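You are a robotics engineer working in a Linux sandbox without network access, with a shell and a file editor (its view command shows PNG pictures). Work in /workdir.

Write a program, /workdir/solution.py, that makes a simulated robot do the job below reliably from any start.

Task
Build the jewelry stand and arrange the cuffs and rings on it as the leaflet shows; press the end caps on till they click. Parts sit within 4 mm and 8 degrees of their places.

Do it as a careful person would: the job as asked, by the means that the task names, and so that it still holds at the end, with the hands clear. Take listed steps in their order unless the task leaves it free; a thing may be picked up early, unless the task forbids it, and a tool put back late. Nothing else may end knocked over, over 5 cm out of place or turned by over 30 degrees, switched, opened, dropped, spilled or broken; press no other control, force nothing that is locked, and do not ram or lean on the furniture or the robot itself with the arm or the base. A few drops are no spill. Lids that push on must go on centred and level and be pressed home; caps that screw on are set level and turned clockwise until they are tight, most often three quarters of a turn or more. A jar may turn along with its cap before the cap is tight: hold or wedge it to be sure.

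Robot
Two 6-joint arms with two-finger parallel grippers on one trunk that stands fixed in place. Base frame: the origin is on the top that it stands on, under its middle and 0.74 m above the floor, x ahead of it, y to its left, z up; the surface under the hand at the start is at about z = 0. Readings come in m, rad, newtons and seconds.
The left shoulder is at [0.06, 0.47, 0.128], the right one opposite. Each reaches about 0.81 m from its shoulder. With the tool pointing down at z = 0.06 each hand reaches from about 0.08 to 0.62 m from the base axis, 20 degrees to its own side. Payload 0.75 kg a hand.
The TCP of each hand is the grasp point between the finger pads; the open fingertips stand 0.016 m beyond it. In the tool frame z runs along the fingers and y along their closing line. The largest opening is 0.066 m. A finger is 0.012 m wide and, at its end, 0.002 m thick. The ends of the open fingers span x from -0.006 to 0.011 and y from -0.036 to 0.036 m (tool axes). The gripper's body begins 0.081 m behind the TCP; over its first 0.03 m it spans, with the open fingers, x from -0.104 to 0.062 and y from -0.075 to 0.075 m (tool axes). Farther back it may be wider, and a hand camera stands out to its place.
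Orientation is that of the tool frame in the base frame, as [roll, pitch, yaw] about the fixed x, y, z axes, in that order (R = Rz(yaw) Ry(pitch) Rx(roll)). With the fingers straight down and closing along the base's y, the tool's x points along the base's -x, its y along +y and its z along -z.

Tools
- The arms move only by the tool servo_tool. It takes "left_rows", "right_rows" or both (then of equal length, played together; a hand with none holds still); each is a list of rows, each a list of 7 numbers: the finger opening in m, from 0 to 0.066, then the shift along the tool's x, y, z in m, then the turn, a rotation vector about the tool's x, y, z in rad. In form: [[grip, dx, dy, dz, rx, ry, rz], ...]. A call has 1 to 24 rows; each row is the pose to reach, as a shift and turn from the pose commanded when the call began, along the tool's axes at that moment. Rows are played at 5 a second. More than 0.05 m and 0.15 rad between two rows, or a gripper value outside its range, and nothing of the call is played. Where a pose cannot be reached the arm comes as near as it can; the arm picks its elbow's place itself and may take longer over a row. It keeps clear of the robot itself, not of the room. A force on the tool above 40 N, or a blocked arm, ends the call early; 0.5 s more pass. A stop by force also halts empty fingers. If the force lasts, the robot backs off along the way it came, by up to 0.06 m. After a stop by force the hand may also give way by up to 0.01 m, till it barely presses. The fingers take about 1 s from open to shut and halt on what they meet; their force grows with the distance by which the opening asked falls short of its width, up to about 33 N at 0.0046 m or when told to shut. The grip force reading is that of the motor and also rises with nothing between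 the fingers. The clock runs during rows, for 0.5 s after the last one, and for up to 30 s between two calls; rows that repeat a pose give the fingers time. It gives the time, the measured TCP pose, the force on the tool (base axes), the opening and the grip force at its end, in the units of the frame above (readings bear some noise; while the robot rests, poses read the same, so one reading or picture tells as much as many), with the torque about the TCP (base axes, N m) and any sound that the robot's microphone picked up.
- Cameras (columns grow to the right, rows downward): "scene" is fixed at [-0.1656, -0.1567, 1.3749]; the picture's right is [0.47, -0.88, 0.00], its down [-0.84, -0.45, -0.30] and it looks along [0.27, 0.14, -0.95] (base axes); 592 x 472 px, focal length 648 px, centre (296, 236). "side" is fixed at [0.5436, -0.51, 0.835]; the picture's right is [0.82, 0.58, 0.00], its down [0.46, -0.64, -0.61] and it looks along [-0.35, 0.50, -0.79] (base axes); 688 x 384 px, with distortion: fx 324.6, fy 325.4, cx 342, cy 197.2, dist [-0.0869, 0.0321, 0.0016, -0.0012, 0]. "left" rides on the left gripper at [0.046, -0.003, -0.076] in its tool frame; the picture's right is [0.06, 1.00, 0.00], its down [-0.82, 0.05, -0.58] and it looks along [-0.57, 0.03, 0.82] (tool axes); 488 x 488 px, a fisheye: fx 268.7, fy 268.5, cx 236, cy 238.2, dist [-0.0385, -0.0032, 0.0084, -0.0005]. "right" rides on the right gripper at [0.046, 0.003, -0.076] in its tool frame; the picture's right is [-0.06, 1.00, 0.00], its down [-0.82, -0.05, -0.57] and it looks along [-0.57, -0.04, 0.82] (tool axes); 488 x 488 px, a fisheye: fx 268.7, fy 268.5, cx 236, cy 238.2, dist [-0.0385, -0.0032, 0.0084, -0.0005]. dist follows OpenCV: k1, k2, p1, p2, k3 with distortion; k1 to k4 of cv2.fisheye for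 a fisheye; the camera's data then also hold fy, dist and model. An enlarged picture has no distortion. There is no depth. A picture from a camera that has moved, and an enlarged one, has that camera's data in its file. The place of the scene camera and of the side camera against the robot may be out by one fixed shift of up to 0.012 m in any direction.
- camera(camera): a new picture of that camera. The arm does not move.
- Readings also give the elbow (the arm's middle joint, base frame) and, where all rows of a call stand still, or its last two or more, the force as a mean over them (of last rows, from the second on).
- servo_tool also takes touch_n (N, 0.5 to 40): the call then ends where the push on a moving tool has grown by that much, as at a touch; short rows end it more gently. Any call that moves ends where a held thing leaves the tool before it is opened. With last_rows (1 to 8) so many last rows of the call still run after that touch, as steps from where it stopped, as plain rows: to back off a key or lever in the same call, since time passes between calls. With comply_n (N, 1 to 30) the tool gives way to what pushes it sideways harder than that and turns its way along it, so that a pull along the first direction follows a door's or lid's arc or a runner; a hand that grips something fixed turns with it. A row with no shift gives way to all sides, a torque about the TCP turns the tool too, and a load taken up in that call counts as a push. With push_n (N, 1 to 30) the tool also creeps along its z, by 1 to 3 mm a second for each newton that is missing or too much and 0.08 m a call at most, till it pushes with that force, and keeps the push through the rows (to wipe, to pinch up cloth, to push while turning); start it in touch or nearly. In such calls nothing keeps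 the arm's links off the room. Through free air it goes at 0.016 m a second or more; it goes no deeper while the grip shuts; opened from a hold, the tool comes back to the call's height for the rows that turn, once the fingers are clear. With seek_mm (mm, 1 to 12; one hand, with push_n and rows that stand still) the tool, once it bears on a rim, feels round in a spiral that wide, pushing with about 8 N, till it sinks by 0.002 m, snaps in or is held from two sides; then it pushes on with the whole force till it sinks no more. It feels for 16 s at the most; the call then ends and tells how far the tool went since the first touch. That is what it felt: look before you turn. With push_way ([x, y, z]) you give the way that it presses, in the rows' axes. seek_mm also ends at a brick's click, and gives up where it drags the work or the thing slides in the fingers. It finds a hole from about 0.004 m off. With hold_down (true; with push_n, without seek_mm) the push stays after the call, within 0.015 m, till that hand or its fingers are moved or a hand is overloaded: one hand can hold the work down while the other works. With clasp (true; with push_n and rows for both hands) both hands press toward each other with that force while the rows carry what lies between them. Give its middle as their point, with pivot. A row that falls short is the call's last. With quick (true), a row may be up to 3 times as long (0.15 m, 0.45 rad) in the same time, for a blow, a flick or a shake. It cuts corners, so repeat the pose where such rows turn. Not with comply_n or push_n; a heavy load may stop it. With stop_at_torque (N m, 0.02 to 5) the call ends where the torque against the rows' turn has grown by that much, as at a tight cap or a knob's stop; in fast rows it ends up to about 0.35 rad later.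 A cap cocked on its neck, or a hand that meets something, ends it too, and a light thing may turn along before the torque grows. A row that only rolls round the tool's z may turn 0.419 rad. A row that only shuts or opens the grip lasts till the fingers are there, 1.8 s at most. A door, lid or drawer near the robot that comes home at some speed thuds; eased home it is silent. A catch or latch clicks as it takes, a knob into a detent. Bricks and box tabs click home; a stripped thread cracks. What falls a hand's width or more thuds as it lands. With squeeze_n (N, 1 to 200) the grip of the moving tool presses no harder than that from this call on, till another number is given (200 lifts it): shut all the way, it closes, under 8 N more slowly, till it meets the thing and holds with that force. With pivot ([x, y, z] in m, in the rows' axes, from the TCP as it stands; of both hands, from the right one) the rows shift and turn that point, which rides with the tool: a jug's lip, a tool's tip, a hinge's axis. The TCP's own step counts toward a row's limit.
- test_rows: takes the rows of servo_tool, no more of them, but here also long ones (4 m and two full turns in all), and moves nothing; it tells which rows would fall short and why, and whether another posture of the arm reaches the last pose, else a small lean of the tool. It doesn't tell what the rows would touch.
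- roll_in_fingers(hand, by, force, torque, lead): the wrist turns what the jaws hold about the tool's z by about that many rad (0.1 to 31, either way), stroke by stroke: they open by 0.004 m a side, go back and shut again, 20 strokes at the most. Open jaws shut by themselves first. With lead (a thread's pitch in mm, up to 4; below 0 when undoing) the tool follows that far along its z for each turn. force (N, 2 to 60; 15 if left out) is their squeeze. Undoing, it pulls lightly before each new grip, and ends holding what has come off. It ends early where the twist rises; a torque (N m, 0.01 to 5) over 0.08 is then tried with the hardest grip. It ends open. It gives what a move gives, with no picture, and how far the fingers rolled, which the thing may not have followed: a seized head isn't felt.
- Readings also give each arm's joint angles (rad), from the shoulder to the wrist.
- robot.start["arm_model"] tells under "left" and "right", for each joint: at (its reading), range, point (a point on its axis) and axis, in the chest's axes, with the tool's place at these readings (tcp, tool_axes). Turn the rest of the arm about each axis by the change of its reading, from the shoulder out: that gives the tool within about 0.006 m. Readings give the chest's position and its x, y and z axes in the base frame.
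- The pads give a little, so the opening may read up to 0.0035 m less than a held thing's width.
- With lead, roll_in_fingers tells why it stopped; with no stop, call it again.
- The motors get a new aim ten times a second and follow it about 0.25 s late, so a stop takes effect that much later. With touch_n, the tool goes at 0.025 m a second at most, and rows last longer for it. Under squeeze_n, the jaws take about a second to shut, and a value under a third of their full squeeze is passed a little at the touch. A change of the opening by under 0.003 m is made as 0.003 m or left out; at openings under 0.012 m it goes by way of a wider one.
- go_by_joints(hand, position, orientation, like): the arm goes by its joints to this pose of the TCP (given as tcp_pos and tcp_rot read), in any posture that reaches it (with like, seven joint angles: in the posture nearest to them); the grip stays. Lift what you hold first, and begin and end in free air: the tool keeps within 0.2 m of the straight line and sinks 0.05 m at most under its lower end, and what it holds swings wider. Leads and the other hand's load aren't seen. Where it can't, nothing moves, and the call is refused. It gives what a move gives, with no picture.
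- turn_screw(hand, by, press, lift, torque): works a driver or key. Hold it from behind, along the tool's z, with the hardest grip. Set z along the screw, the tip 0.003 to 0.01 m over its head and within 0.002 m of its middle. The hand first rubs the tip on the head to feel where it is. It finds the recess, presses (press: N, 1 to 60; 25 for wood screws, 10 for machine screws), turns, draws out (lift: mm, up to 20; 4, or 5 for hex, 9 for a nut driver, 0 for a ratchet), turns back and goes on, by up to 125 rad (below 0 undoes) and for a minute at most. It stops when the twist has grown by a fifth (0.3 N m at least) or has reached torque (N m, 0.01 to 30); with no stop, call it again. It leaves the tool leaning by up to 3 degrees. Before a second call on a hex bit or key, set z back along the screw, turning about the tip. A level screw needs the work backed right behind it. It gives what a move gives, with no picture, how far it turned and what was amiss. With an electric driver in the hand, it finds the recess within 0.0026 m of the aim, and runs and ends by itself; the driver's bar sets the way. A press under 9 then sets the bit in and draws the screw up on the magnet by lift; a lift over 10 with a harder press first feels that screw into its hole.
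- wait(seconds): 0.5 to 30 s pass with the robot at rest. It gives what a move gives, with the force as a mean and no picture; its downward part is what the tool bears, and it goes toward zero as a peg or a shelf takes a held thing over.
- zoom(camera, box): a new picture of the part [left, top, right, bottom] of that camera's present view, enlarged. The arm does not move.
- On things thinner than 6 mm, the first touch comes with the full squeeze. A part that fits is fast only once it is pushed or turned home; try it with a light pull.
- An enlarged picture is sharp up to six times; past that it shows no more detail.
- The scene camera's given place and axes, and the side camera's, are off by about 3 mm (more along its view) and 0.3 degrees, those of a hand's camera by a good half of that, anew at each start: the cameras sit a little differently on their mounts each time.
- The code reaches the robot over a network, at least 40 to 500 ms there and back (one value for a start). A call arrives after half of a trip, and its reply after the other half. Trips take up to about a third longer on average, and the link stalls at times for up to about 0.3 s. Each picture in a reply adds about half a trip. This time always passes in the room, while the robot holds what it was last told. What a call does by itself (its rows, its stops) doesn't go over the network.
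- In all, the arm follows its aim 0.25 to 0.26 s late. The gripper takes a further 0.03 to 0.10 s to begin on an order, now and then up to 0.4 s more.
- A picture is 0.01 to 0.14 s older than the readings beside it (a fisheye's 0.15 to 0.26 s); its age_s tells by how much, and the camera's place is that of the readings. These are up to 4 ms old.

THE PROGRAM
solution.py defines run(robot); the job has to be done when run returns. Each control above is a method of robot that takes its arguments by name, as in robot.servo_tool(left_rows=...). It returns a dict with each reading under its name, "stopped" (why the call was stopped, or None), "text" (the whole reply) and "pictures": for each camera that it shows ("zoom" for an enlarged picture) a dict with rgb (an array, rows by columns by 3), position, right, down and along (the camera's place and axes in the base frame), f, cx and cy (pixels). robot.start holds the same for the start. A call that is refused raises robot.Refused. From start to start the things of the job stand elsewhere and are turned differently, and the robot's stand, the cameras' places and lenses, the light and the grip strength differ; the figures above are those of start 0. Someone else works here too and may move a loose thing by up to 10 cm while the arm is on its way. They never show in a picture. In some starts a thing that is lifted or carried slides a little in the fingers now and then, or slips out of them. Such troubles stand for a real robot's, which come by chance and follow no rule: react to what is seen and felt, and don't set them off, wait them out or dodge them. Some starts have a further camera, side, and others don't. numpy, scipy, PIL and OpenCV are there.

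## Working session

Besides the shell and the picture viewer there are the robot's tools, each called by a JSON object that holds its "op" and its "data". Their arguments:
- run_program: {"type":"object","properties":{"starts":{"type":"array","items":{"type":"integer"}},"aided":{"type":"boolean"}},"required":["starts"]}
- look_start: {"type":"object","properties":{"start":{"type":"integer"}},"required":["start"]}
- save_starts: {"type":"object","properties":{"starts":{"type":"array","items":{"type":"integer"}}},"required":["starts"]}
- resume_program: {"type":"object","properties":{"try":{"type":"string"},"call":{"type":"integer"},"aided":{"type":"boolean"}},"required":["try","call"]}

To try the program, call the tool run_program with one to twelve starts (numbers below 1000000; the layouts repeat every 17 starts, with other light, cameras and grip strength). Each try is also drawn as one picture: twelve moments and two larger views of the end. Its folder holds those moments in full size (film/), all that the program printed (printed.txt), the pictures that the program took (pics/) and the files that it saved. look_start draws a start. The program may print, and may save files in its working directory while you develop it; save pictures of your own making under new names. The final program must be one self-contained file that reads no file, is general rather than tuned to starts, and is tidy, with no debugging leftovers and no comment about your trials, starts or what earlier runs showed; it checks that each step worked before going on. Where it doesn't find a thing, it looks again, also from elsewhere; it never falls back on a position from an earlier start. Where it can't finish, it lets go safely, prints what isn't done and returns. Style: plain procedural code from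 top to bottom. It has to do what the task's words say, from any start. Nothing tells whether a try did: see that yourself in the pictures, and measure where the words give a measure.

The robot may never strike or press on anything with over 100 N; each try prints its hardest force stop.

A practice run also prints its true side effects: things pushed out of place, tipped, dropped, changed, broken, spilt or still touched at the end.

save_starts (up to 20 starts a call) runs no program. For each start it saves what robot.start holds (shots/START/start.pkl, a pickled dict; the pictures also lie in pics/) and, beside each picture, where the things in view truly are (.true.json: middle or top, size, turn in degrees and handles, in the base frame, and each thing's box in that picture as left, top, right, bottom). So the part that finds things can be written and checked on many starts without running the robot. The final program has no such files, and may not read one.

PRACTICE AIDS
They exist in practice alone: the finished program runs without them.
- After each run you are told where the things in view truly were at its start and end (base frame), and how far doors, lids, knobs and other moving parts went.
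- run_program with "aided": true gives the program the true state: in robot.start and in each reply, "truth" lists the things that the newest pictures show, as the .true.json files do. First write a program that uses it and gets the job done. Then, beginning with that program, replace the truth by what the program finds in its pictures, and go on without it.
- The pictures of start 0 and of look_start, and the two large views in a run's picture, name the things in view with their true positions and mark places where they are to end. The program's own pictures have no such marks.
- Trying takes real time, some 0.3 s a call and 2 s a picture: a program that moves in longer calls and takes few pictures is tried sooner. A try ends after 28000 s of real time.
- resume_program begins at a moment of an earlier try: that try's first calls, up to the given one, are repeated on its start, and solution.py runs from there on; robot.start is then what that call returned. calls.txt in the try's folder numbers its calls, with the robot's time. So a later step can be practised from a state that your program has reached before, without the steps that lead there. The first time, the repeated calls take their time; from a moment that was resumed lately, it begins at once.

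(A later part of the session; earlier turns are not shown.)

```bash
cd /workdir; cat src/a_geometry.py src/b_world.py
```

```text
"""Builds the jewelry stand of the leaflet and arranges the cuffs and rings on it.

Poses are 4 x 4 matrices in the plate's frame: the origin lies on the table under the middle of the
base plate, x points to the leaflet, y to the left and z up. Lengths are in metres.
"""
import cv2
import numpy as np
from numpy.linalg import inv, norm
from scipy.spatial.distance import cdist
from scipy.spatial.transform import Rotation

MM = 0.001
DEG = np.pi / 180
X, Y, Z = np.eye(3)
DOWN = np.diag([-1.0, 1.0, -1.0])
RANDOM = np.random.default_rng(0)


# ------------------------------------------------------------------------------------------ poses

def rot(axis, angle):
    """Turn about the x, y or z axis (0, 1, 2); takes arrays of angles too."""
    angle = np.asarray(angle, float)
    R = np.zeros(angle.shape + (3, 3))
    i, j = (axis + 1) % 3, (axis + 2) % 3
    R[..., axis, axis] = 1
    R[..., i, i] = R[..., j, j] = np.cos(angle)
    R[..., j, i] = np.sin(angle)
    R[..., i, j] = -np.sin(angle)
    return R


def pose(place=(0, 0, 0), R=np.eye(3)):
    place, R = np.asarray(place, float), np.asarray(R, float)
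    T = np.zeros(np.broadcast_shapes(place.shape[:-1], R.shape[:-2]) + (4, 4))
    T[..., :3, :3], T[..., :3, 3], T[..., 3, 3] = R, place, 1
    return T


def at(x, y, z, yaw=0):
    """Pose from millimetres and degrees."""
    return pose(np.array([x, y, z]) * MM, rot(2, yaw * DEG))


def apply(T, points):
    return points @ np.swapaxes(T[..., :3, :3], -1, -2) + (T[..., None, :3, 3] if T.ndim > 2 else T[:3, 3])


def moved(T, step):
    """T shifted by step[:3] and turned about its own origin by the rotation vector step[3:]."""
    step = np.asarray(step, float)
    return pose(T[..., :3, 3] + step[..., :3], Rotation.from_rotvec(step[..., 3:]).as_matrix() @ T[..., :3, :3])


def step_to(T, goal):
    """The step that moved() needs to get from T to goal."""
    return np.r_[goal[:3, 3] - T[:3, 3], Rotation.from_matrix(goal[:3, :3] @ T[:3, :3].T).as_rotvec()]


def raised(T, height):
    return pose(np.multiply.outer(height, Z)) @ T


def rolled(T, angle):
    """T turned about the y direction, along which the bar lies."""
    return moved(T, np.r_[0, 0, 0, angle * Y])


def unit(v):
    return v / (norm(v, axis=-1, keepdims=True) + 1e-15)


def dot(a, b):
    return (a * b).sum(-1)


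def spread(shift, turn):
    """Covariance of a pose from standard deviations in millimetres and degrees (one or three each)."""
    return np.diag(np.r_[np.ones(3) * shift * MM, np.ones(3) * turn * DEG] ** 2)


def carried(covariance, offset):
    """The covariance of a rigid body's pose, taken at a point that lies at an offset."""
    lever = np.eye(6)
    lever[:3, 3:] = np.cross(offset, np.eye(3))
    return lever @ covariance @ lever.T


# ----------------------------------------------------------------------------------------- shapes

def loft(rings, closed=False, pitch=2.5):
    """Solid through a series of vertex rings (mm), with points along its edges and on its faces."""
    V = np.array(list(rings) + ([rings[0]] if closed else []), float) * MM
    quads = np.stack([V[:-1], np.roll(V[:-1], -1, 1), np.roll(V[1:], -1, 1), V[1:]], 2).reshape(-1, 4, 3)
    if not closed:
        quads = np.concatenate([quads, V[:1, ::-1], V[-1:]])
    area = np.cross(quads[:, 2] - quads[:, 0], quads[:, 3] - quads[:, 1])
    quads, area = quads[norm(area, axis=1) > 1e-10], area[norm(area, axis=1) > 1e-10]
    if dot(area, quads[:, 0]).sum() < 0:
        quads, area = quads[:, ::-1], -area
    normals = unit(area)
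    owners = {}
    for face, corners in enumerate(np.rint(quads * 1e7).astype(int).tolist()):
        for k in range(4):
            owners[tuple(corners[k - 1]), tuple(corners[k])] = face, k
    edges = []
    for (a, b), (face, k) in owners.items():
        if a < b and (b, a) in owners and normals[face] @ normals[owners[b, a][0]] < 0.9999:
            start, run = quads[face, k - 1], quads[face, k] - quads[face, k - 1]
            count = max(1, round(norm(run) / (pitch * MM)))
            edges += [(start + run * (i + 0.5) / count, run / count, normals[face], normals[owners[b, a][0]])
                      for i in range(count)]
    points, along, left, right = np.swapaxes(edges, 0, 1)
    sides = np.cross(normals[:, None], np.roll(quads, -1, 1) - quads)
    planes = np.concatenate([normals[:, None], sides], 1)
    faces = RANDOM.choice(len(quads), 160, p=norm(area, axis=1) / norm(area, axis=1).sum())
    skin = (RANDOM.dirichlet(np.ones(4), 160)[..., None] * quads[faces]).sum(1)
    return dict(points=points, along=along, left=left, right=right, sharp=dot(left, right) < 0.85,
                planes=planes, offsets=dot(planes, quads[:, [0, 0, 1, 2, 3]]),
                skin=skin, skin_normals=normals[faces], radius=norm(V, axis=2).max())


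def lathe(profile, axis=2, start=0, end=360, steps=36):
    """Solid of revolution from (radius, height) pairs in mm."""
    order = [0, 1, 2] if axis == 2 else [2, 0, 1]
    angles = np.linspace(start, end, steps + 1) * DEG
    rings = [[np.array([r * np.cos(a), r * np.sin(a), h])[order] for r, h in profile] for a in angles]
    return loft(rings[:-1], True) if end - start == 360 else loft(rings)


def stack(levels):
    """Solid from rectangles (half length x, half length y, height) in mm."""
    return loft([[(x, y, z), (-x, y, z), (-x, -y, z), (x, -y, z)] for x, y, z in levels])


def fork(levels):
    """U-shaped solid from (half thickness, outer y, outer z, inner y, inner z) down one prong, in mm."""
    return loft([[(t, s * y, z), (-t, s * y, z), (-t, s * v, w), (t, s * v, w)]
                 for s, prong in ((1, levels), (-1, levels[::-1])) for t, y, z, v, w in prong])


def hidden(shape, T, points, eye):
    """Which points the shape at pose T hides from the eye."""
    rays, origin = (points - eye) @ T[:3, :3], (eye - T[:3, 3]) @ T[:3, :3]
    near = np.flatnonzero(origin @ origin - (unit(rays) @ origin) ** 2 < shape["radius"] ** 2)
    result = np.zeros(len(points), bool)
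    if not len(near):
        return result
    heights = shape["planes"] @ origin - shape["offsets"]
    facing = heights[:, 0] > 0
    rates = shape["planes"][facing] @ rays[near].T
    reach = heights[facing, :1] / np.maximum(-rates[:, 0], 1e-12)
    inside = (heights[facing, 1:, None] + reach[:, None] * rates[:, 1:] >= 0).all(1)
    result[near] = (inside & (reach < 1 - 0.5 * MM / norm(rays[near], axis=1))).any(0)
    return result


def unhidden(points, eye, blockers):
    seen = np.ones(len(points), bool)
    for shape, T in blockers:
        seen &= ~hidden(shape, T, points, eye)
    return seen


def outline(shape, T, eye, blockers=()):
    """The bits of edge that the eye sees: middles, spans and, on the silhouette, the way outward."""
    pick, outward = np.arange(len(shape["points"])), 0 * shape["points"]
    if "planes" in shape:
        rays = (eye - T[:3, 3]) @ T[:3, :3] - shape["points"]
        left, right = dot(rays, shape["left"]) > 0, dot(rays, shape["right"]) > 0
        pick, outward = pick[(left != right) | left & shape["sharp"]], shape["left"] + shape["right"]
        outward[left == right] = 0
        blockers = [(shape, T), *blockers]
    pick = pick[unhidden(apply(T, shape["points"][pick]), eye, blockers)]
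    return apply(T, shape["points"][pick]), shape["along"][pick] @ T[:3, :3].T, outward[pick] @ T[:3, :3].T


def lines(paths, pitch):
    """Edges that lie on no modelled solid, from paths of corners in mm."""
    edges = []
    for path in paths:
        for a, b in zip(np.array(path[:-1], float), np.array(path[1:], float)):
            count = max(1, round(norm(b - a) / pitch))
            edges += [(a + (b - a) * (i + 0.5) / count, (b - a) / count) for i in range(count)]
    points, along = np.swapaxes(edges, 0, 1) * MM
    return dict(points=points, along=along)


def lattice(xs, ys, zs):
    """Points in mm on a grid; each axis is given as (first, last, count)."""
    return np.stack(np.meshgrid(*(np.linspace(*span) for span in (xs, ys, zs))), -1).reshape(-1, 3) * MM


def rectangle(x, y, length, width, z):
    return [(x + i * length / 2, y + j * width / 2, z) for i, j in ((1, 1), (-1, 1), (-1, -1), (1, -1), (1, 1))]


def circle(x, y, diameter, z, steps):
    return [(x + diameter / 2 * np.cos(a), y + diameter / 2 * np.sin(a), z)
            for a in np.linspace(0, 2 * np.pi, steps + 1)]



# -------------------------------------------------------------------------------------- the world

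def solid(x, y, z, size, R=np.eye(3)):
    """An obstacle in mm: a box of three half sizes, or a cylinder of radius and half length."""
    return pose(np.array([x, y, z]) * MM, R), np.array(size) * MM


def ground_block(x, y, length, width, top):
    return solid(x, y, top / 2, (length / 2, width / 2, top / 2))


PLATE_TOP, SOCKET_FLOOR, POCKET_FLOOR, STAND_X = 29, 16, 14, 35
BLOCKS = [(0, 0, 150, 230, PLATE_TOP), (75, 227.5, 60, 125, 27), (75, -207.5, 40, 100, 27)]
GROUND = [ground_block(72.5, 0, 521, 776, 9)] + [ground_block(*block) for block in BLOCKS]
GROUND += [ground_block(x, y, 8, 12, 13) for x in (-30.5, 1.2) for y in (185.2, 305.3)]
LEAFLET = pose(np.array([129, 0, 9]) * MM, rot(1, 29 * DEG)) @ at(10, 0, 170)
SOCKETS, CONE_HOLES, RECESS = [(STAND_X, -86), (STAND_X, 86)], [(-42, -25), (-42, -80)], (-36, 60)
UPRIGHT_STORE, CONE_STORE = [(75, 190), (75, 265)], [(75, -180), (75, -235)]
FIXTURE = lines(
    [rectangle(*block) for block in BLOCKS] + [rectangle(72.5, 0, 509, 764, 9)]
    + [rectangle(x, y, 37.6, 17.6, PLATE_TOP) for x, y in SOCKETS]
    + [rectangle(x, y, 37.6, 17.6, 27) for x, y in UPRIGHT_STORE]
    + [circle(x, y, 16.2, PLATE_TOP, 16) for x, y in CONE_HOLES] + [circle(*RECESS, 52.6, PLATE_TOP, 36)], 5)
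SCREENS = [(stack([(length / 2 - 1, width / 2 - 1, 9), (length / 2 - 1, width / 2 - 1, top - 0.2)]), at(x, y, 0))
           for x, y, length, width, top in BLOCKS] + [(stack([(12, 215, -170), (12, 215, 175)]), LEAFLET)]

WALLS = [solid(465, 0, 300, (100, 900, 600)), solid(0, 742, 300, (900, 100, 600))]

ON_SIDE, ON_FACE, OVER = rot(0, np.pi / 2), rot(1, np.pi / 2), rot(0, np.pi)
HALF_TURN = np.array([np.eye(3), rot(2, np.pi)])
ROUND = rot(2, np.arange(24) * 15 * DEG)
CUFF_RADII, CUFF_WIDTH, CUFF_ARC = (28, 25.5), 15.6, 133

# Each kind of part: its shape, its hull as obstacles, the turns that leave it the same, the ways it can
# lie (the usual one first, each with the range and step of its heading in degrees), the pockets that it
# may stand in, the axes along which a view tells its ends apart, and its holds (closing axis, width,
# height on the part, how far the tips may reach past).
KINDS = dict(
    upright=dict(shape=fork([(7.9, 17.9, 54.9, 7.2, 54.9), (7.9, 17.9, 52.7, 5, 52.7),
                             (7.9, 17.9, -53.7, 5, 22.9), (7.9, 16.7, -54.9, 5, 22.9)]),
                 hull=[solid(0, 0, 0, (8, 18, 55))], same=HALF_TURN,
                 lies=[(np.eye(3), 180, 10), (ON_FACE, 360, 6), (ON_SIDE, 360, 6), (OVER, 180, 10)],
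                 pockets=[at(x, y, POCKET_FLOOR + 55, 90) for x, y in UPRIGHT_STORE], telling=[0, 2],
                 holds=[("y", 36, 30, (8, 2)), ("y", 36, 10, (8, 2)), ("x", 16, 10, (8, 2))]),
    bar=dict(shape=lathe([(0, -92.7), (3.9, -92.7), (3.9, -76), (16, -76), (16, 76), (3.9, 76), (3.9, 92.7),
                          (0, 92.7)], axis=0),
             hull=[solid(0, 0, 0, (16, 76), ON_FACE), solid(0, 0, 0, (4, 93), ON_FACE)],
             same=np.array([R @ S for R in rot(0, np.arange(24) * 15 * DEG) for S in HALF_TURN]),
             lies=[(np.eye(3), 180, 4)], holds=[("y", 32, 0, (11, 6))]),
    cap=dict(shape=stack([(0, 0, 7), (10.7, 20.7, 7), (10.7, 20.7, -7), (8.4, 18.4, -7), (8.4, 18.4, 2), (0, 0, 2)]),
             hull=[solid(0, 0, 0, (11, 21, 7))], same=HALF_TURN,
             lies=[(np.eye(3), 180, 10), (OVER, 180, 10), (ON_FACE, 360, 12), (ON_SIDE, 360, 15)],
             telling=[2], holds=[("x", 22, 0, (4.5, 3, 1)), ("y", 42, 0, (4.5, 3, 1))]),
    cuff=dict(shape=lathe([(CUFF_RADII[k], side * CUFF_WIDTH / 2) for k, side in ((0, -1), (0, 1), (1, 1), (1, -1))],
                          axis=0, start=90 - CUFF_ARC, end=90 + CUFF_ARC, steps=38),
              hull=[solid(0, 0, 0, (28, 8), ON_FACE)], same=HALF_TURN,
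              lies=[(np.eye(3), 180, 7.5), (ON_FACE, 360, 15), (OVER, 180, 7.5)], holds=[("y", 56, 0, (8, 3))]),
    cone=dict(shape=lathe([(0, -33), (6.5, -33), (7.5, -32), (7.5, 11), (1.9, 33), (0, 33)], steps=24),
              hull=[solid(0, 0, 0, (7.5, 33))], same=ROUND, lies=[(ON_FACE, 360, 10), (np.eye(3), 1, 1)],
              pockets=[at(x, y, POCKET_FLOOR + 33) for x, y in CONE_STORE], telling=[0, 1, 2],
              holds=[("y", 15, 0, (8, 2))]),
    ring=dict(shape=lathe([(10.9, -4.5), (10.9, 4.5), (9.1, 4.5), (9.1, -4.5)]),
              hull=[solid(0, 0, 0, (11, 4.5))], same=np.r_[ROUND, ROUND @ OVER],
              lies=[(np.eye(3), 1, 1), (ON_FACE, 180, 15)], holds=[("y", 22, 0, (2.7, 1.2, -0.3))]),
    dish=dict(shape=lathe([(0, -13), (25, -13), (25, 12.3), (22, 12.3), (22, -9.5), (0, -9.5)]),
              hull=[solid(0, 0, 0, (25, 13))], same=ROUND,
              lies=[(np.eye(3), 1, 1), (OVER, 1, 1), (ON_FACE, 360, 15)], telling=[2],
              holds=[("y", 50, 4, (5, 2, 0))]))

# Each colour: a path in the plane of (red against green, yellow against blue), its width, and the
# range of its brightness against that of the mat.
COLOURS = dict(
    walnut=([(0.21, 0.14), (0.27, 0.25), (0.48, 0.66)], 0.07, (0.0, 1.6)),
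    velvet=([(0.27, -0.01), (0.8, 0.05)], 0.1, (0.3, 1.6)),
    gold=([(0.0, 0.3), (0.14, 0.62), (0.24, 0.8), (0.4, 1.35)], 0.08, (0.0, 9)),
    teal=([(-0.35, -0.17), (-1.4, -0.7)], 0.12, (0.0, 9)),
    green=([(-0.3, -0.1), (-0.29, 0.15), (-0.85, 0.2)], 0.12, (0.0, 9)),
    red=([(0.5, 0.15), (0.9, 0.45), (1.4, 0.65)], 0.13, (0.0, 9)),
    pink=([(0.14, 0.02), (0.6, 0.13)], 0.06, (0.8, 9)),
    black=([(-0.02, -0.12), (0.13, 0.16)], 0.06, (0.0, 0.65)),
    silver=([(-0.04, -0.1), (0.15, 0.22)], 0.06, (0.85, 9)))
MAT_HUE = np.float32([-0.07, -0.18])

# The parts, the most striking ones first.
PARTS = ["velvet bar", "pink dish", "teal cuff", "green ring", "red ring", "walnut upright", "walnut upright",
         "walnut cone", "walnut cone", "gold cuff", "gold cap", "gold cap", "gold ring", "black cuff",
         "silver cuff", "silver ring"]

# The leaflet's steps in their order: the part, its place, how far above that (mm) it first meets
# something, and the earlier steps whose parts it goes onto.
STEPS = ([("walnut upright", at(x, y, SOCKET_FLOOR + 55, 90), 13, []) for x, y in SOCKETS]
         + [("velvet bar", at(STAND_X, 0, 98, 90), 44, [0, 1])]
         + [("gold cap", at(x, y, 124, 90), 9, [k]) for k, (x, y) in enumerate(SOCKETS)]
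         + [(colour + " cuff", at(STAND_X, y, 88.5, 90), 45, [2])
            for colour, y in (("gold", 54), ("silver", 18), ("black", -18), ("teal", -54))]
         + [("walnut cone", at(x, y, SOCKET_FLOOR + 33), 13, []) for x, y in CONE_HOLES]
         + [(colour + " ring", at(*CONE_HOLES[k], PLATE_TOP + z), 57.5 - z, [9 + k])
            for colour, k, z in (("gold", 0, 4.5), ("silver", 1, 4.5), ("red", 0, 13.5), ("green", 1, 13.5))]
         + [("pink dish", at(*RECESS, SOCKET_FLOOR + 13), 13, [])])


def distance(obstacle, points):
    """Signed distance of points from an obstacle."""
    T, size = obstacle
    d = np.abs((points - T[:3, 3]) @ T[:3, :3])
    if len(size) == 2:
        d = np.stack([np.hypot(d[..., 0], d[..., 1]), d[..., 2]], -1)
    d = d - size
    return norm(np.maximum(d, 0), axis=-1) + np.minimum(d.max(-1), 0)


def hull(part, T=None):
    return [((part["pose"] if T is None else T) @ place, size) for place, size in part["hull"]]


def blockers_of(parts, but=None):
    return SCREENS + [(part["shape"], part["pose"]) for part in parts if part is not but and part["pose"] is not None]


def ground_height(points, inset=MM):
    height = np.zeros(points.shape[:-1])
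    for T, size in GROUND:
        height[(np.abs(points[..., :2] - T[:2, 3]) < size[:2] - inset).all(-1)] = 2 * size[2]
    return height


def set_down(shape, T, height):
    """T shifted up or down so that the lowest point of the shape is at this height."""
    return raised(T, height - apply(T, shape["points"])[:, 2].min())


def settled(shape, T, inset):
    """T tilted and lowered as the shape would come to rest on the steps of the ground."""
    points = shape["points"][::1 + len(shape["points"]) // 800]
    tilts = np.array([(0, 0, 0, a, b, 0) for a in (0, -1, 1, -2, 2) for b in (0, -1, 1, -2, 2)], float)
    for size in (8, 8, 4, 2, 1, 0.5):
        trials = moved(T, tilts * size * DEG)
        places = apply(trials, points)
        lifts = (ground_height(places, inset) - places[..., 2]).max(1)
        T = raised(trials[lifts.argmin()], lifts.min())
    return T


def is_borne(shape, T):
    """Whether the ground bears a shape on all sides of its middle, and doesn't run through it."""
    points = apply(T, shape["points"])
    feet = points[points[:, 2] < ground_height(points, -3 * MM) + 2.5 * MM] - T[:3, 3]
    return (len(feet) and (feet @ ROUND[:, :, 0].T).max(0).min() > -4 * MM
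            and (points[:, 2] - ground_height(points, 3 * MM)).min() > -3 * MM)


def nearest_alike(part, T, wanted):
    """Of the poses in which the part looks as it does at T, the one that is turned least from wanted."""
    turns = T[:3, :3] @ part["same"]
    return pose(T[:3, 3], turns[dot(turns, wanted[:3, :3]).sum(1).argmax()])
```

```bash
cd /workdir; cat src/c_vision.py
```

```text
# ----------------------------------------------------------------------------------------- vision

LYING = spread((1, 1, 0.4), (0.7, 0.7, 2.5))
LEVEL = spread((1, 1, 0.1), (0.2, 0.2, 2.5))
SEATED = spread((0.8, 0.8, 0.3), (0.6, 0.6, 2))
HANGING = spread((2, 1, 1), (0.3, 0.3, 2.5))
LOOSE = spread((3, 3, 2), 4)


def make_view(picture, T):
    """A picture prepared for measuring, taken by a camera at pose T."""
    rgb = picture["rgb"].astype(np.float32)
    view = dict(T=T, doubt=spread(0.2, 0.02), f=np.array([picture["f"], picture.get("fy", picture["f"])]), rgb=rgb,
                centre=np.array([picture["cx"], picture["cy"]]) - 0.5,
                fisheye=picture["dist"] if picture.get("model") == "fisheye" else None,
                tone=cv2.GaussianBlur(np.sqrt(rgb + 10), (0, 0), 0.7), free=np.zeros(rgb.shape[:2], np.uint8))
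    view["free"][2:-2, 2:-2] = 1
    if view["fisheye"] is not None:
        rows, columns = np.indices(rgb.shape[:2])
        view["free"] &= np.hypot(columns - view["centre"][0], rows - view["centre"][1]) < 0.94 * picture["f"]
    view["light"] = light_on_mat(view)
    return view


def camera_pose(picture):
    axes = np.column_stack([picture["right"], picture["down"], picture["along"]])
    return pose(picture["position"], Rotation.from_matrix(axes).as_matrix())


def project(view, points):
    d = (points - view["T"][:3, 3]) @ view["T"][:3, :3]
    if view["fisheye"] is None:
        return d[..., :2] / np.maximum(d[..., 2:], MM) * view["f"] + view["centre"]
    r = norm(d[..., :2], axis=-1, keepdims=True) + 1e-12
    angle = np.minimum(np.arctan2(r, d[..., 2:]), 1.5)
    angle = angle * np.polyval([*view["fisheye"][::-1], 1], angle ** 2)
    return d[..., :2] * angle / r * view["f"] + view["centre"]


def pixel_size(view, point):
    """Metres that a pixel spans at this point."""
    ray = point - view["T"][:3, 3]
    return (norm(ray) if view["fisheye"] is not None else ray @ view["T"][:3, 2]) / view["f"][0]


def sample(image, pixels, mode=cv2.INTER_LINEAR):
    grid = pixels.astype(np.float32).reshape(len(pixels), -1, 2)
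    return cv2.remap(image, grid, None, mode).reshape(pixels.shape[:-1] + image.shape[2:])


def in_view(view, points):
    return sample(view["free"], project(view, points), cv2.INTER_NEAREST) > 0 if len(points) else np.zeros(0, bool)


def cover(view, image, points, rim=1):
    """Clears the pixels that the convex hull of some points takes up."""
    corners = cv2.convexHull(np.clip(project(view, points), -9000, 9000).astype(np.int32))
    cv2.fillConvexPoly(image, corners, 0)
    cv2.polylines(image, [corners], True, 0, rim)


def edge_frames(view, points, along):
    """For bits of edge: their pixels, tangents and lengths, and how a shift moves each across itself."""
    pixels = project(view, points)
    slopes = np.stack([(project(view, points + 1e-5 * axis) - pixels) / 1e-5 for axis in np.eye(3)], 1)
    spans = (slopes * along[..., None]).sum(1)
    return pixels, unit(spans), norm(spans, axis=1), dot(slopes, (unit(spans)[:, ::-1] * [-1, 1])[:, None])


def contrast_across(view, pixels, tangents, reach):
    scan = pixels[:, None] + np.arange(-reach - 1, reach + 2)[:, None] * (tangents[:, ::-1] * [-1, 1])[:, None]
    tone = sum(sample(view["tone"], scan + shift * tangents[:, None]) for shift in (-1.5, 0, 1.5)) / 3
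    free = sample(view["free"], scan, cv2.INTER_NEAREST)
    return norm(tone[:, 2:] - tone[:, :-2], axis=2) * free[:, 2:] * free[:, :-2]


def nearest_edges(contrast, expected, width):
    """For each profile, the offset of the best edge near the expected one, and its weight (0 to 1)."""
    before, here, after = contrast[:, :-2], contrast[:, 1:-1], contrast[:, 2:]
    peak = (here > before) & (here >= after) & (before > 0) & (after > 0)
    offsets = np.arange(here.shape[1]) - here.shape[1] // 2
    offsets = offsets + peak * 0.5 * (before - after) / np.minimum(before - 2 * here + after, -1e-9)
    weights = peak * here ** 2 / (here ** 2 + 0.6) * np.exp(-0.5 * ((offsets - expected[:, None]) / width) ** 2)
    best = np.arange(len(here)), weights.argmax(1)
    return offsets[best], weights[best]


def fit(view, shape, guess, covariance, blockers=()):
    """Moves a shape from the guess till its edges lie on those of the picture.

    Gives the pose, its covariance, the share of its visible edges that were found (support), that share
    in the direction where it is least (weakest), and the length of the visible edges.
    """
    T, stiffness, reach = guess, inv(covariance), None
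    while reach != 4:
        points, along, _ = outline(shape, T, view["T"][:3, 3], blockers)
        seen = in_view(view, points)
        if seen.sum() < 8:
            return dict(pose=guess, covariance=covariance, support=0.0, weakest=0.0, length=0.0)
        pixels, tangents, spans, slopes = edge_frames(view, points[seen], along[seen])
        J = np.c_[slopes, np.cross(points[seen] - T[:3, 3], slopes)]
        spans = spans / np.maximum(np.maximum(1 - cdist(pixels, pixels) / 4, 0) @ np.minimum(spans, 4) / 4, 1)
        shares = np.minimum(spans, 6) / np.minimum(spans, 6).sum()
        reach = max(4, int(reach / 2.5)) if reach else int(np.clip(3 * np.sqrt(dot(J @ covariance, J) @ shares), 5, 60))
        contrast = contrast_across(view, pixels, tangents, reach)
        back, step = step_to(T, guess), np.zeros(6)
        if reach > 5:
            reward = cv2.GaussianBlur(contrast ** 2 / (contrast ** 2 + 1.5), (0, 1), reach / 14)
            cloud = inv(stiffness + J.T @ (J * shares[:, None]) * 9 / reach ** 2)
            for _ in range(7):
                trials = np.r_[[step], RANDOM.multivariate_normal(step, cloud, 500, method="cholesky")]
                offsets = np.clip(np.rint(trials @ J.T).astype(int) + reach, 0, 2 * reach)
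                scores = 60 * reward[np.arange(len(J)), offsets] @ shares
                best = trials[np.argsort(dot((trials - back) @ stiffness, trials - back) / 2 - scores)[:20]]
                step, cloud = best[0], 0.3 * cloud + 0.9 * np.cov(best.T)
        trust = shares * min(300, spans.sum() / 2)
        for width in (2.0, 1.5, 1.0, 1.0):
            offsets, weights = nearest_edges(contrast, J @ step, width)
            information = stiffness + J.T @ (J * (trust * weights)[:, None])
            step = np.linalg.solve(information, stiffness @ back + J.T @ (trust * weights * offsets))
        T = moved(T, step)
    sectors = shares * (tangents @ rot(2, np.arange(8) * np.pi / 8)[:, :2, 0].T).T ** 6
    return dict(pose=T, covariance=inv(information), support=weights @ shares,
                weakest=((sectors @ weights + 0.02 * weights @ shares) / (sectors.sum(1) + 0.02)).min(),
                length=spans.sum() * pixel_size(view, T[:3, 3]))


def onto_level(view, pixels, height):
    """Where the rays of pixels meet a level plane."""
    d = (np.asarray(pixels, float) - view["centre"]) / view["f"]
    if view["fisheye"] is not None:
        r = angle = norm(d, axis=-1, keepdims=True) + 1e-9
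        for _ in range(4):
            angle = r / np.polyval([*view["fisheye"][::-1], 1], angle ** 2)
        d = d * np.tan(np.minimum(angle, 1.5)) / r
    rays = np.concatenate([d, np.ones_like(d[..., :1])], -1) @ view["T"][:3, :3].T
    return view["T"][:3, 3] + rays * (height - view["T"][2, 3]) / np.minimum(rays[..., 2:], -1e-6)


def hue_of(rgb):
    log = np.log(rgb + 12)
    return np.stack([log[..., 0] - log[..., 1], (log[..., 0] + log[..., 1]) / 2 - log[..., 2]], -1)


def light_on_mat(view):
    """How bright the mat is, or would be, in this picture, and the colour cast that it shows."""
    rows, columns = np.nonzero(view["free"][::12, ::12])
    places, rgb = onto_level(view, np.c_[columns, rows] * 12, 5 * MM), view["rgb"][rows * 12, columns * 12]
    height = ground_height(places)
    near = (height < 10 * MM) & (places[:, 0] < 0.12) & (places[:, 0] > -0.4) & (np.abs(places[:, 1]) < 0.5)
    mat = near & (height > 0)
    level = np.median((rgb.mean(1) / np.where(mat, 1, 2.3))[near]) if near.sum() > 20 else 75.0
    cast = 0.75 * (np.median(hue_of(rgb[mat]), 0) - MAT_HUE) if mat.sum() > 20 else 0 * MAT_HUE
    return level, np.clip(cast, -0.2, 0.2)


def likeness(rgb, colour, light):
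    """How well each pixel matches a colour (0 to 1) in the light of a view."""
    (path, width, (low, high)), (level, cast) = COLOURS[colour], light
    hue, squares = hue_of(rgb) - cast, []
    for a, b in zip(np.float32(path[:-1]), np.float32(path[1:])):
        share = np.clip((hue - a) @ (b - a) / ((b - a) @ (b - a)), 0, 1)
        squares.append(((hue - a - share[..., None] * (b - a)) ** 2).sum(-1))
    bright = rgb.mean(-1) / level + 0.01
    off = np.log(np.clip(bright, low, high) / bright) / 0.2
    match = np.exp(-0.5 * (np.min(squares, 0) / width ** 2 + off ** 2))
    return np.maximum(match, 0.6 * (rgb[..., 1] > 240)) if colour in ("gold", "silver") else match


def edge_maps(tone):
    """For eight directions of the normal: how surely an edge runs there (0 to 1)."""
    gx, gy = cv2.Sobel(tone, -1, 1, 0) / 4, cv2.Sobel(tone, -1, 0, 1) / 4
    xx, xy, yy = dot(gx, gx), dot(gx, gy), dot(gy, gy)
    maps = []
    for angle in np.arange(8) * np.pi / 8:
        excess = np.maximum((xx - yy) * np.cos(2 * angle) + 2 * xy * np.sin(2 * angle), 0)
        maps.append(cv2.GaussianBlur(excess ** 2 / ((excess + 1.5) * (xx + yy + 0.01)), (0, 0), 1.0))
    return np.array(maps, np.float32)


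def edge_bins(view, points, along):
    spans = project(view, points + along / 2) - project(view, points - along / 2)
    return np.rint(np.arctan2(spans[:, 0], -spans[:, 1]) * 8 / np.pi).astype(int) % 8, norm(spans, axis=1)


def skin_and_margin(view, shape, T, points, outward, blockers=()):
    """Pixels on the shape, and pixels just outside its silhouette."""
    eye, rim = view["T"][:3, 3], norm(outward, axis=1) > 0
    skin = apply(T, shape["skin"])
    skin = skin[(dot(shape["skin_normals"] @ T[:3, :3].T, unit(eye - skin)) > 0.2) & unhidden(skin, eye, blockers)]
    rays = unit(points[rim] - eye)
    away = unit(outward[rim] - rays * dot(rays, outward[rim])[:, None])
    return project(view, skin), project(view, points[rim] + 2.5 * MM * away)


def sweep(view, part, centre, span):
    """Tries every way that the part can lie within span of a place; gives the best ways and poses."""
    shape, eye = part["shape"], view["T"][:3, 3]
    cell = max(0.7 * MM, shape["radius"] / 40)
    scale = max(1.0, cell / pixel_size(view, centre))
    slide = int(span / pixel_size(view, centre) / scale) + 1
    half = slide + int(1.5 * shape["radius"] / pixel_size(view, centre) / scale) + 6
    middle = project(view, centre)
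    size = int(round(2 * half * scale))
    grid = middle + (np.indices((size, size)).transpose(2, 1, 0) + 0.5 - size / 2)
    rgb, free = [cv2.resize(sample(view[key], grid).astype(np.float32), (2 * half, 2 * half),
                            interpolation=cv2.INTER_AREA) for key in ("rgb", "free")]
    free = cv2.erode(free, np.ones((5, 5))) > 0.99
    maps = np.r_[edge_maps(np.sqrt(rgb + 10)), [likeness(rgb, part["colour"], view["light"])]] * free
    windows = np.lib.stride_tricks.sliding_window_view(maps.astype(np.float32), (2 * slide, 2 * slide), (1, 2))

    def gather(layers, pixels):
        index = np.clip(np.rint((pixels - middle) / scale).astype(int) + half - slide, 0, 2 * (half - slide))
        return windows[layers, index[:, 1], index[:, 0]].mean(0) if len(index) else 0

    found = []
    for way, (R, turn, pitch) in enumerate(part["lies"]):
        for heading in np.arange(0, turn, pitch) * DEG:
            T = set_down(shape, pose(centre, rot(2, heading) @ R), ground_height(centre))
            T[:3, 3] = onto_level(view, middle, T[2, 3])
            points, along, outward = outline(shape, T, eye)
            bins, spans = edge_bins(view, points, along)
            weights = np.cumsum(spans * np.where(norm(outward, axis=1) > 0, 1, 0.5))
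            pick = np.searchsorted(weights, (np.arange(70) + 0.5) / 70 * weights[-1])
            skin, margin = skin_and_margin(view, shape, T, points[pick], outward[pick])
            score = gather(bins[pick], project(view, points[pick]))
            score = score + 0.4 * gather(8, skin[:30]) - 0.25 * gather(8, margin[::2])
            row, column = np.unravel_index(score.argmax(), score.shape)
            T[:3, 3] = onto_level(view, middle + (np.array([column, row]) + 0.5 - slide) * scale, T[2, 3])
            found.append((score.max(), way, T))
    found.sort(key=lambda entry: -entry[0])
    ways = [entry[1] for entry in found]
    return [(way, T) for rank, (score, way, T) in enumerate(found)
            if (rank < 2 or way not in ways[:rank]) and score > 0.75 * found[0][0]]


def refit(view, part, guess, slack, blockers):
    """A fit with its merit (how sure it is, 0 to 1) and its gain (how much of the picture it explains)."""
    shape = part["shape"]
    result = fit(view, shape, guess, slack + carried(view["doubt"], guess[:3, 3]), blockers)
    points, _, outward = outline(shape, result["pose"], view["T"][:3, 3], blockers)
    matches = []
    for pixels in skin_and_margin(view, shape, result["pose"], points, outward, blockers):
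        pixels = pixels[sample(view["free"], pixels, cv2.INTER_NEAREST) > 0] if len(pixels) else pixels
        matches.append(likeness(sample(view["rgb"], pixels), part["colour"], view["light"]).mean()
                       if len(pixels) else 0.0)
    colour = 0.3 + 0.7 * matches[0] - 0.2 * matches[1]
    support = (result["support"] + result["weakest"]) / 2
    shown = in_view(view, points).sum() / max(len(points), 1)
    return dict(result, merit=support * colour * shown * result["length"] / (result["length"] + shape["radius"]),
                gain=(support - 0.3) * np.sqrt(result["length"]) * colour)


def fits_lying(view, part, T, blockers):
    """Fits of a part that lies near T: one for each way in which it may rest on the steps of the ground."""
    shape, guesses, results = part["shape"], [], []
    heights = np.unique(ground_height(apply(T, shape["points"] * 1.2)))

    def resting(T, guess, inset):
        for _ in range(2):
            guess[:3, 3] = onto_level(view, project(view, T[:3, 3]), guess[2, 3])
            guess = settled(shape, guess, inset * MM) if inset else guess
        return guess

    for height, inset in [(height, inset) for inset in (0, 1, -2)[:2 * len(heights) - 1] for height in heights]:
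        guess = resting(T, set_down(shape, T, height), inset)
        if all(np.abs(guess - other)[2] @ [1, 1, 1, 30] > 0.06 for other in guesses):
            result = refit(view, part, guess, spread((2, 2, 0.4), (0.6, 0.6, 6)), blockers)
            if inset:
                result = refit(view, part, resting(result["pose"], result["pose"].copy(), inset), LYING, blockers)
            if inset or len(heights) == 1 or is_borne(shape, result["pose"]):
                guesses.append(guess)
                results.append(result)
    return results


def edge_evidence(view, shape, T, blockers):
    """The length in mm of the shape's visible edges that the view bears out, less that of the others."""
    points, along, _ = outline(shape, T, view["T"][:3, 3], blockers)
    seen = in_view(view, points)
    if seen.sum() < 3:
        return 0.0
    pixels, tangents, spans, _ = edge_frames(view, points[seen], along[seen])
    weights = nearest_edges(contrast_across(view, pixels, tangents, 6), 0 * spans, 2)[1]
    return (2 * weights - 1) @ spans * pixel_size(view, T[:3, 3]) / MM


def unexplained_edges(view, known):
    """Edge strength all over the picture, without the fixture and the parts that are known."""
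    tone = view["tone"]
    strength = dot(*[cv2.Sobel(tone, -1, 1, 0) / 4] * 2) + dot(*[cv2.Sobel(tone, -1, 0, 1) / 4] * 2)
    strength = strength / (strength + 3) * cv2.erode(view["free"], np.ones((5, 5)))
    pixels = np.indices(strength[::4, ::4].shape).transpose(1, 2, 0)[..., ::-1] * 4
    places = onto_level(view, pixels, 15 * MM)
    rims = np.min([np.abs(distance((T, size * [1, 1, 9]), places)) for T, size in GROUND], 0) < 9 * MM
    weight = np.where(rims | (ground_height(places) > 20 * MM), 0.4, 1.0)
    strength *= cv2.resize(weight, strength.shape[::-1], interpolation=cv2.INTER_NEAREST)
    for part in known:
        cover(view, strength, apply(part["pose"], part["shape"]["points"] * 1.05), 5)
    return strength


def is_taken(part, T, others):
    """Whether another part lies at T."""
    points = apply(T, part["shape"]["points"][::5])
    return any((distance(obstacle, points) < 0.5 * MM).mean() > 0.2 for other in others for obstacle in hull(other))


def odds(part, T):
    """How readily a pose is believed: less where a find came to nothing, or where only a fall would leave it."""
    letdowns = sum(norm(T[:3, 3] - place) < 10 * MM for place in part["ruled out"])
    upside_down = T[2, 2] < -0.7 and part["kind"] not in ("bar", "ring")
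    return 0.7 ** (letdowns + (upside_down and not part["fallen"]))


def search(view, parts, least):
    """Looks all over a picture for the parts whose pose isn't known, and notes those of enough merit."""
    known = [part for part in parts if part["pose"] is not None]
    edges = unexplained_edges(view, known)
    small = cv2.resize(view["rgb"], None, fx=0.5, fy=0.5, interpolation=cv2.INTER_AREA)
    for part in [part for part in parts if part["pose"] is None]:
        radius, blockers = part["shape"]["radius"], blockers_of(known)
        results = [refit(view, part, T, SEATED, blockers) for T in part["pockets"] if not is_taken(part, T, known)]
        results = [dict(result, gain=2 * result["gain"]) for result in results]
        match = likeness(small, part["colour"], view["light"])
        evidence = match * cv2.resize(cv2.dilate(edges, np.ones((3, 3))), match.shape[::-1])
        size = radius / pixel_size(view, onto_level(view, np.array(edges.shape[::-1]) / 2, 0)) / 2
        evidence = cv2.GaussianBlur(evidence, (0, 0), 0.6 * size)
        strongest = evidence.max()
        for _ in range(14):
            row, column = np.unravel_index(evidence.argmax(), evidence.shape)
            if evidence[row, column] <= strongest * (0.7 if any(r["merit"] > 0.45 for r in results) else 0.12):
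                break
            cv2.circle(evidence, (int(column), int(row)), int(1.3 * size) + 1, 0, -1)
            centre = onto_level(view, [2 * column + 0.5, 2 * row + 0.5], 9 * MM + min(radius / 2, 20 * MM))
            for way, T in sweep(view, part, centre, 0.8 * radius + 3 * MM):
                for result in fits_lying(view, part, T, blockers):
                    belief = odds(part, result["pose"]) * (0.75 if ground_height(result["pose"][:3, 3]) > 20 * MM else 1)
                    if not is_taken(part, result["pose"], known):
                        results.append(dict(result, merit=result["merit"] * belief,
                                            gain=result["gain"] * belief * (0.85 if way else 1)))
        enough = max([least] + [0.7 * result["merit"] for result in results])
        results = [result for result in results if result["merit"] > enough]
        if results:
            best = max(results, key=lambda result: result["gain"])
            part.update(pose=best["pose"], merit=best["merit"])
            known.append(part)
            cover(view, edges, apply(part["pose"], part["shape"]["points"] * 1.05), 5)


def stitch(whole, zooms, T):
    """One large view from enlarged pictures of the same fixed camera."""
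    scale = np.median([zoom["f"] for zoom in zooms]) / whole["f"]
    base = cv2.resize(whole["rgb"].astype(np.float32), None, fx=scale, fy=scale, interpolation=cv2.INTER_LINEAR)
    total, weight = base * 1e-3, np.full(base.shape[:2], 1e-3, np.float32)
    for zoom in zooms:
        k = scale * whole["f"] / zoom["f"]
        shift = [scale * whole[c] - 0.5 - k * (zoom[c] - 0.5) for c in ("cx", "cy")]
        rows, columns = np.indices(zoom["rgb"].shape[:2])
        inset = np.minimum(np.minimum(rows, rows[::-1]), np.minimum(columns, columns[:, ::-1]))
        layers = np.dstack([zoom["rgb"], np.minimum(inset, 20)]).astype(np.float32)
        layers = cv2.warpAffine(layers, np.c_[k * np.eye(2), shift], base.shape[1::-1], flags=cv2.INTER_LINEAR)
        inner = layers[..., 3] > 10
        total += layers[..., :3] * layers[..., 3:] * (base[inner].mean(0) / layers[inner][:, :3].mean(0))
        weight += layers[..., 3]
    x, y, width, height = cv2.boundingRect((weight > 0.5).astype(np.uint8))
    box = np.s_[y:y + height, x:x + width]
    return make_view(dict(rgb=np.minimum(total / weight[..., None], 255)[box], f=scale * whole["f"],
                          cx=scale * whole["cx"] - x, cy=scale * whole["cy"] - y), T)
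```

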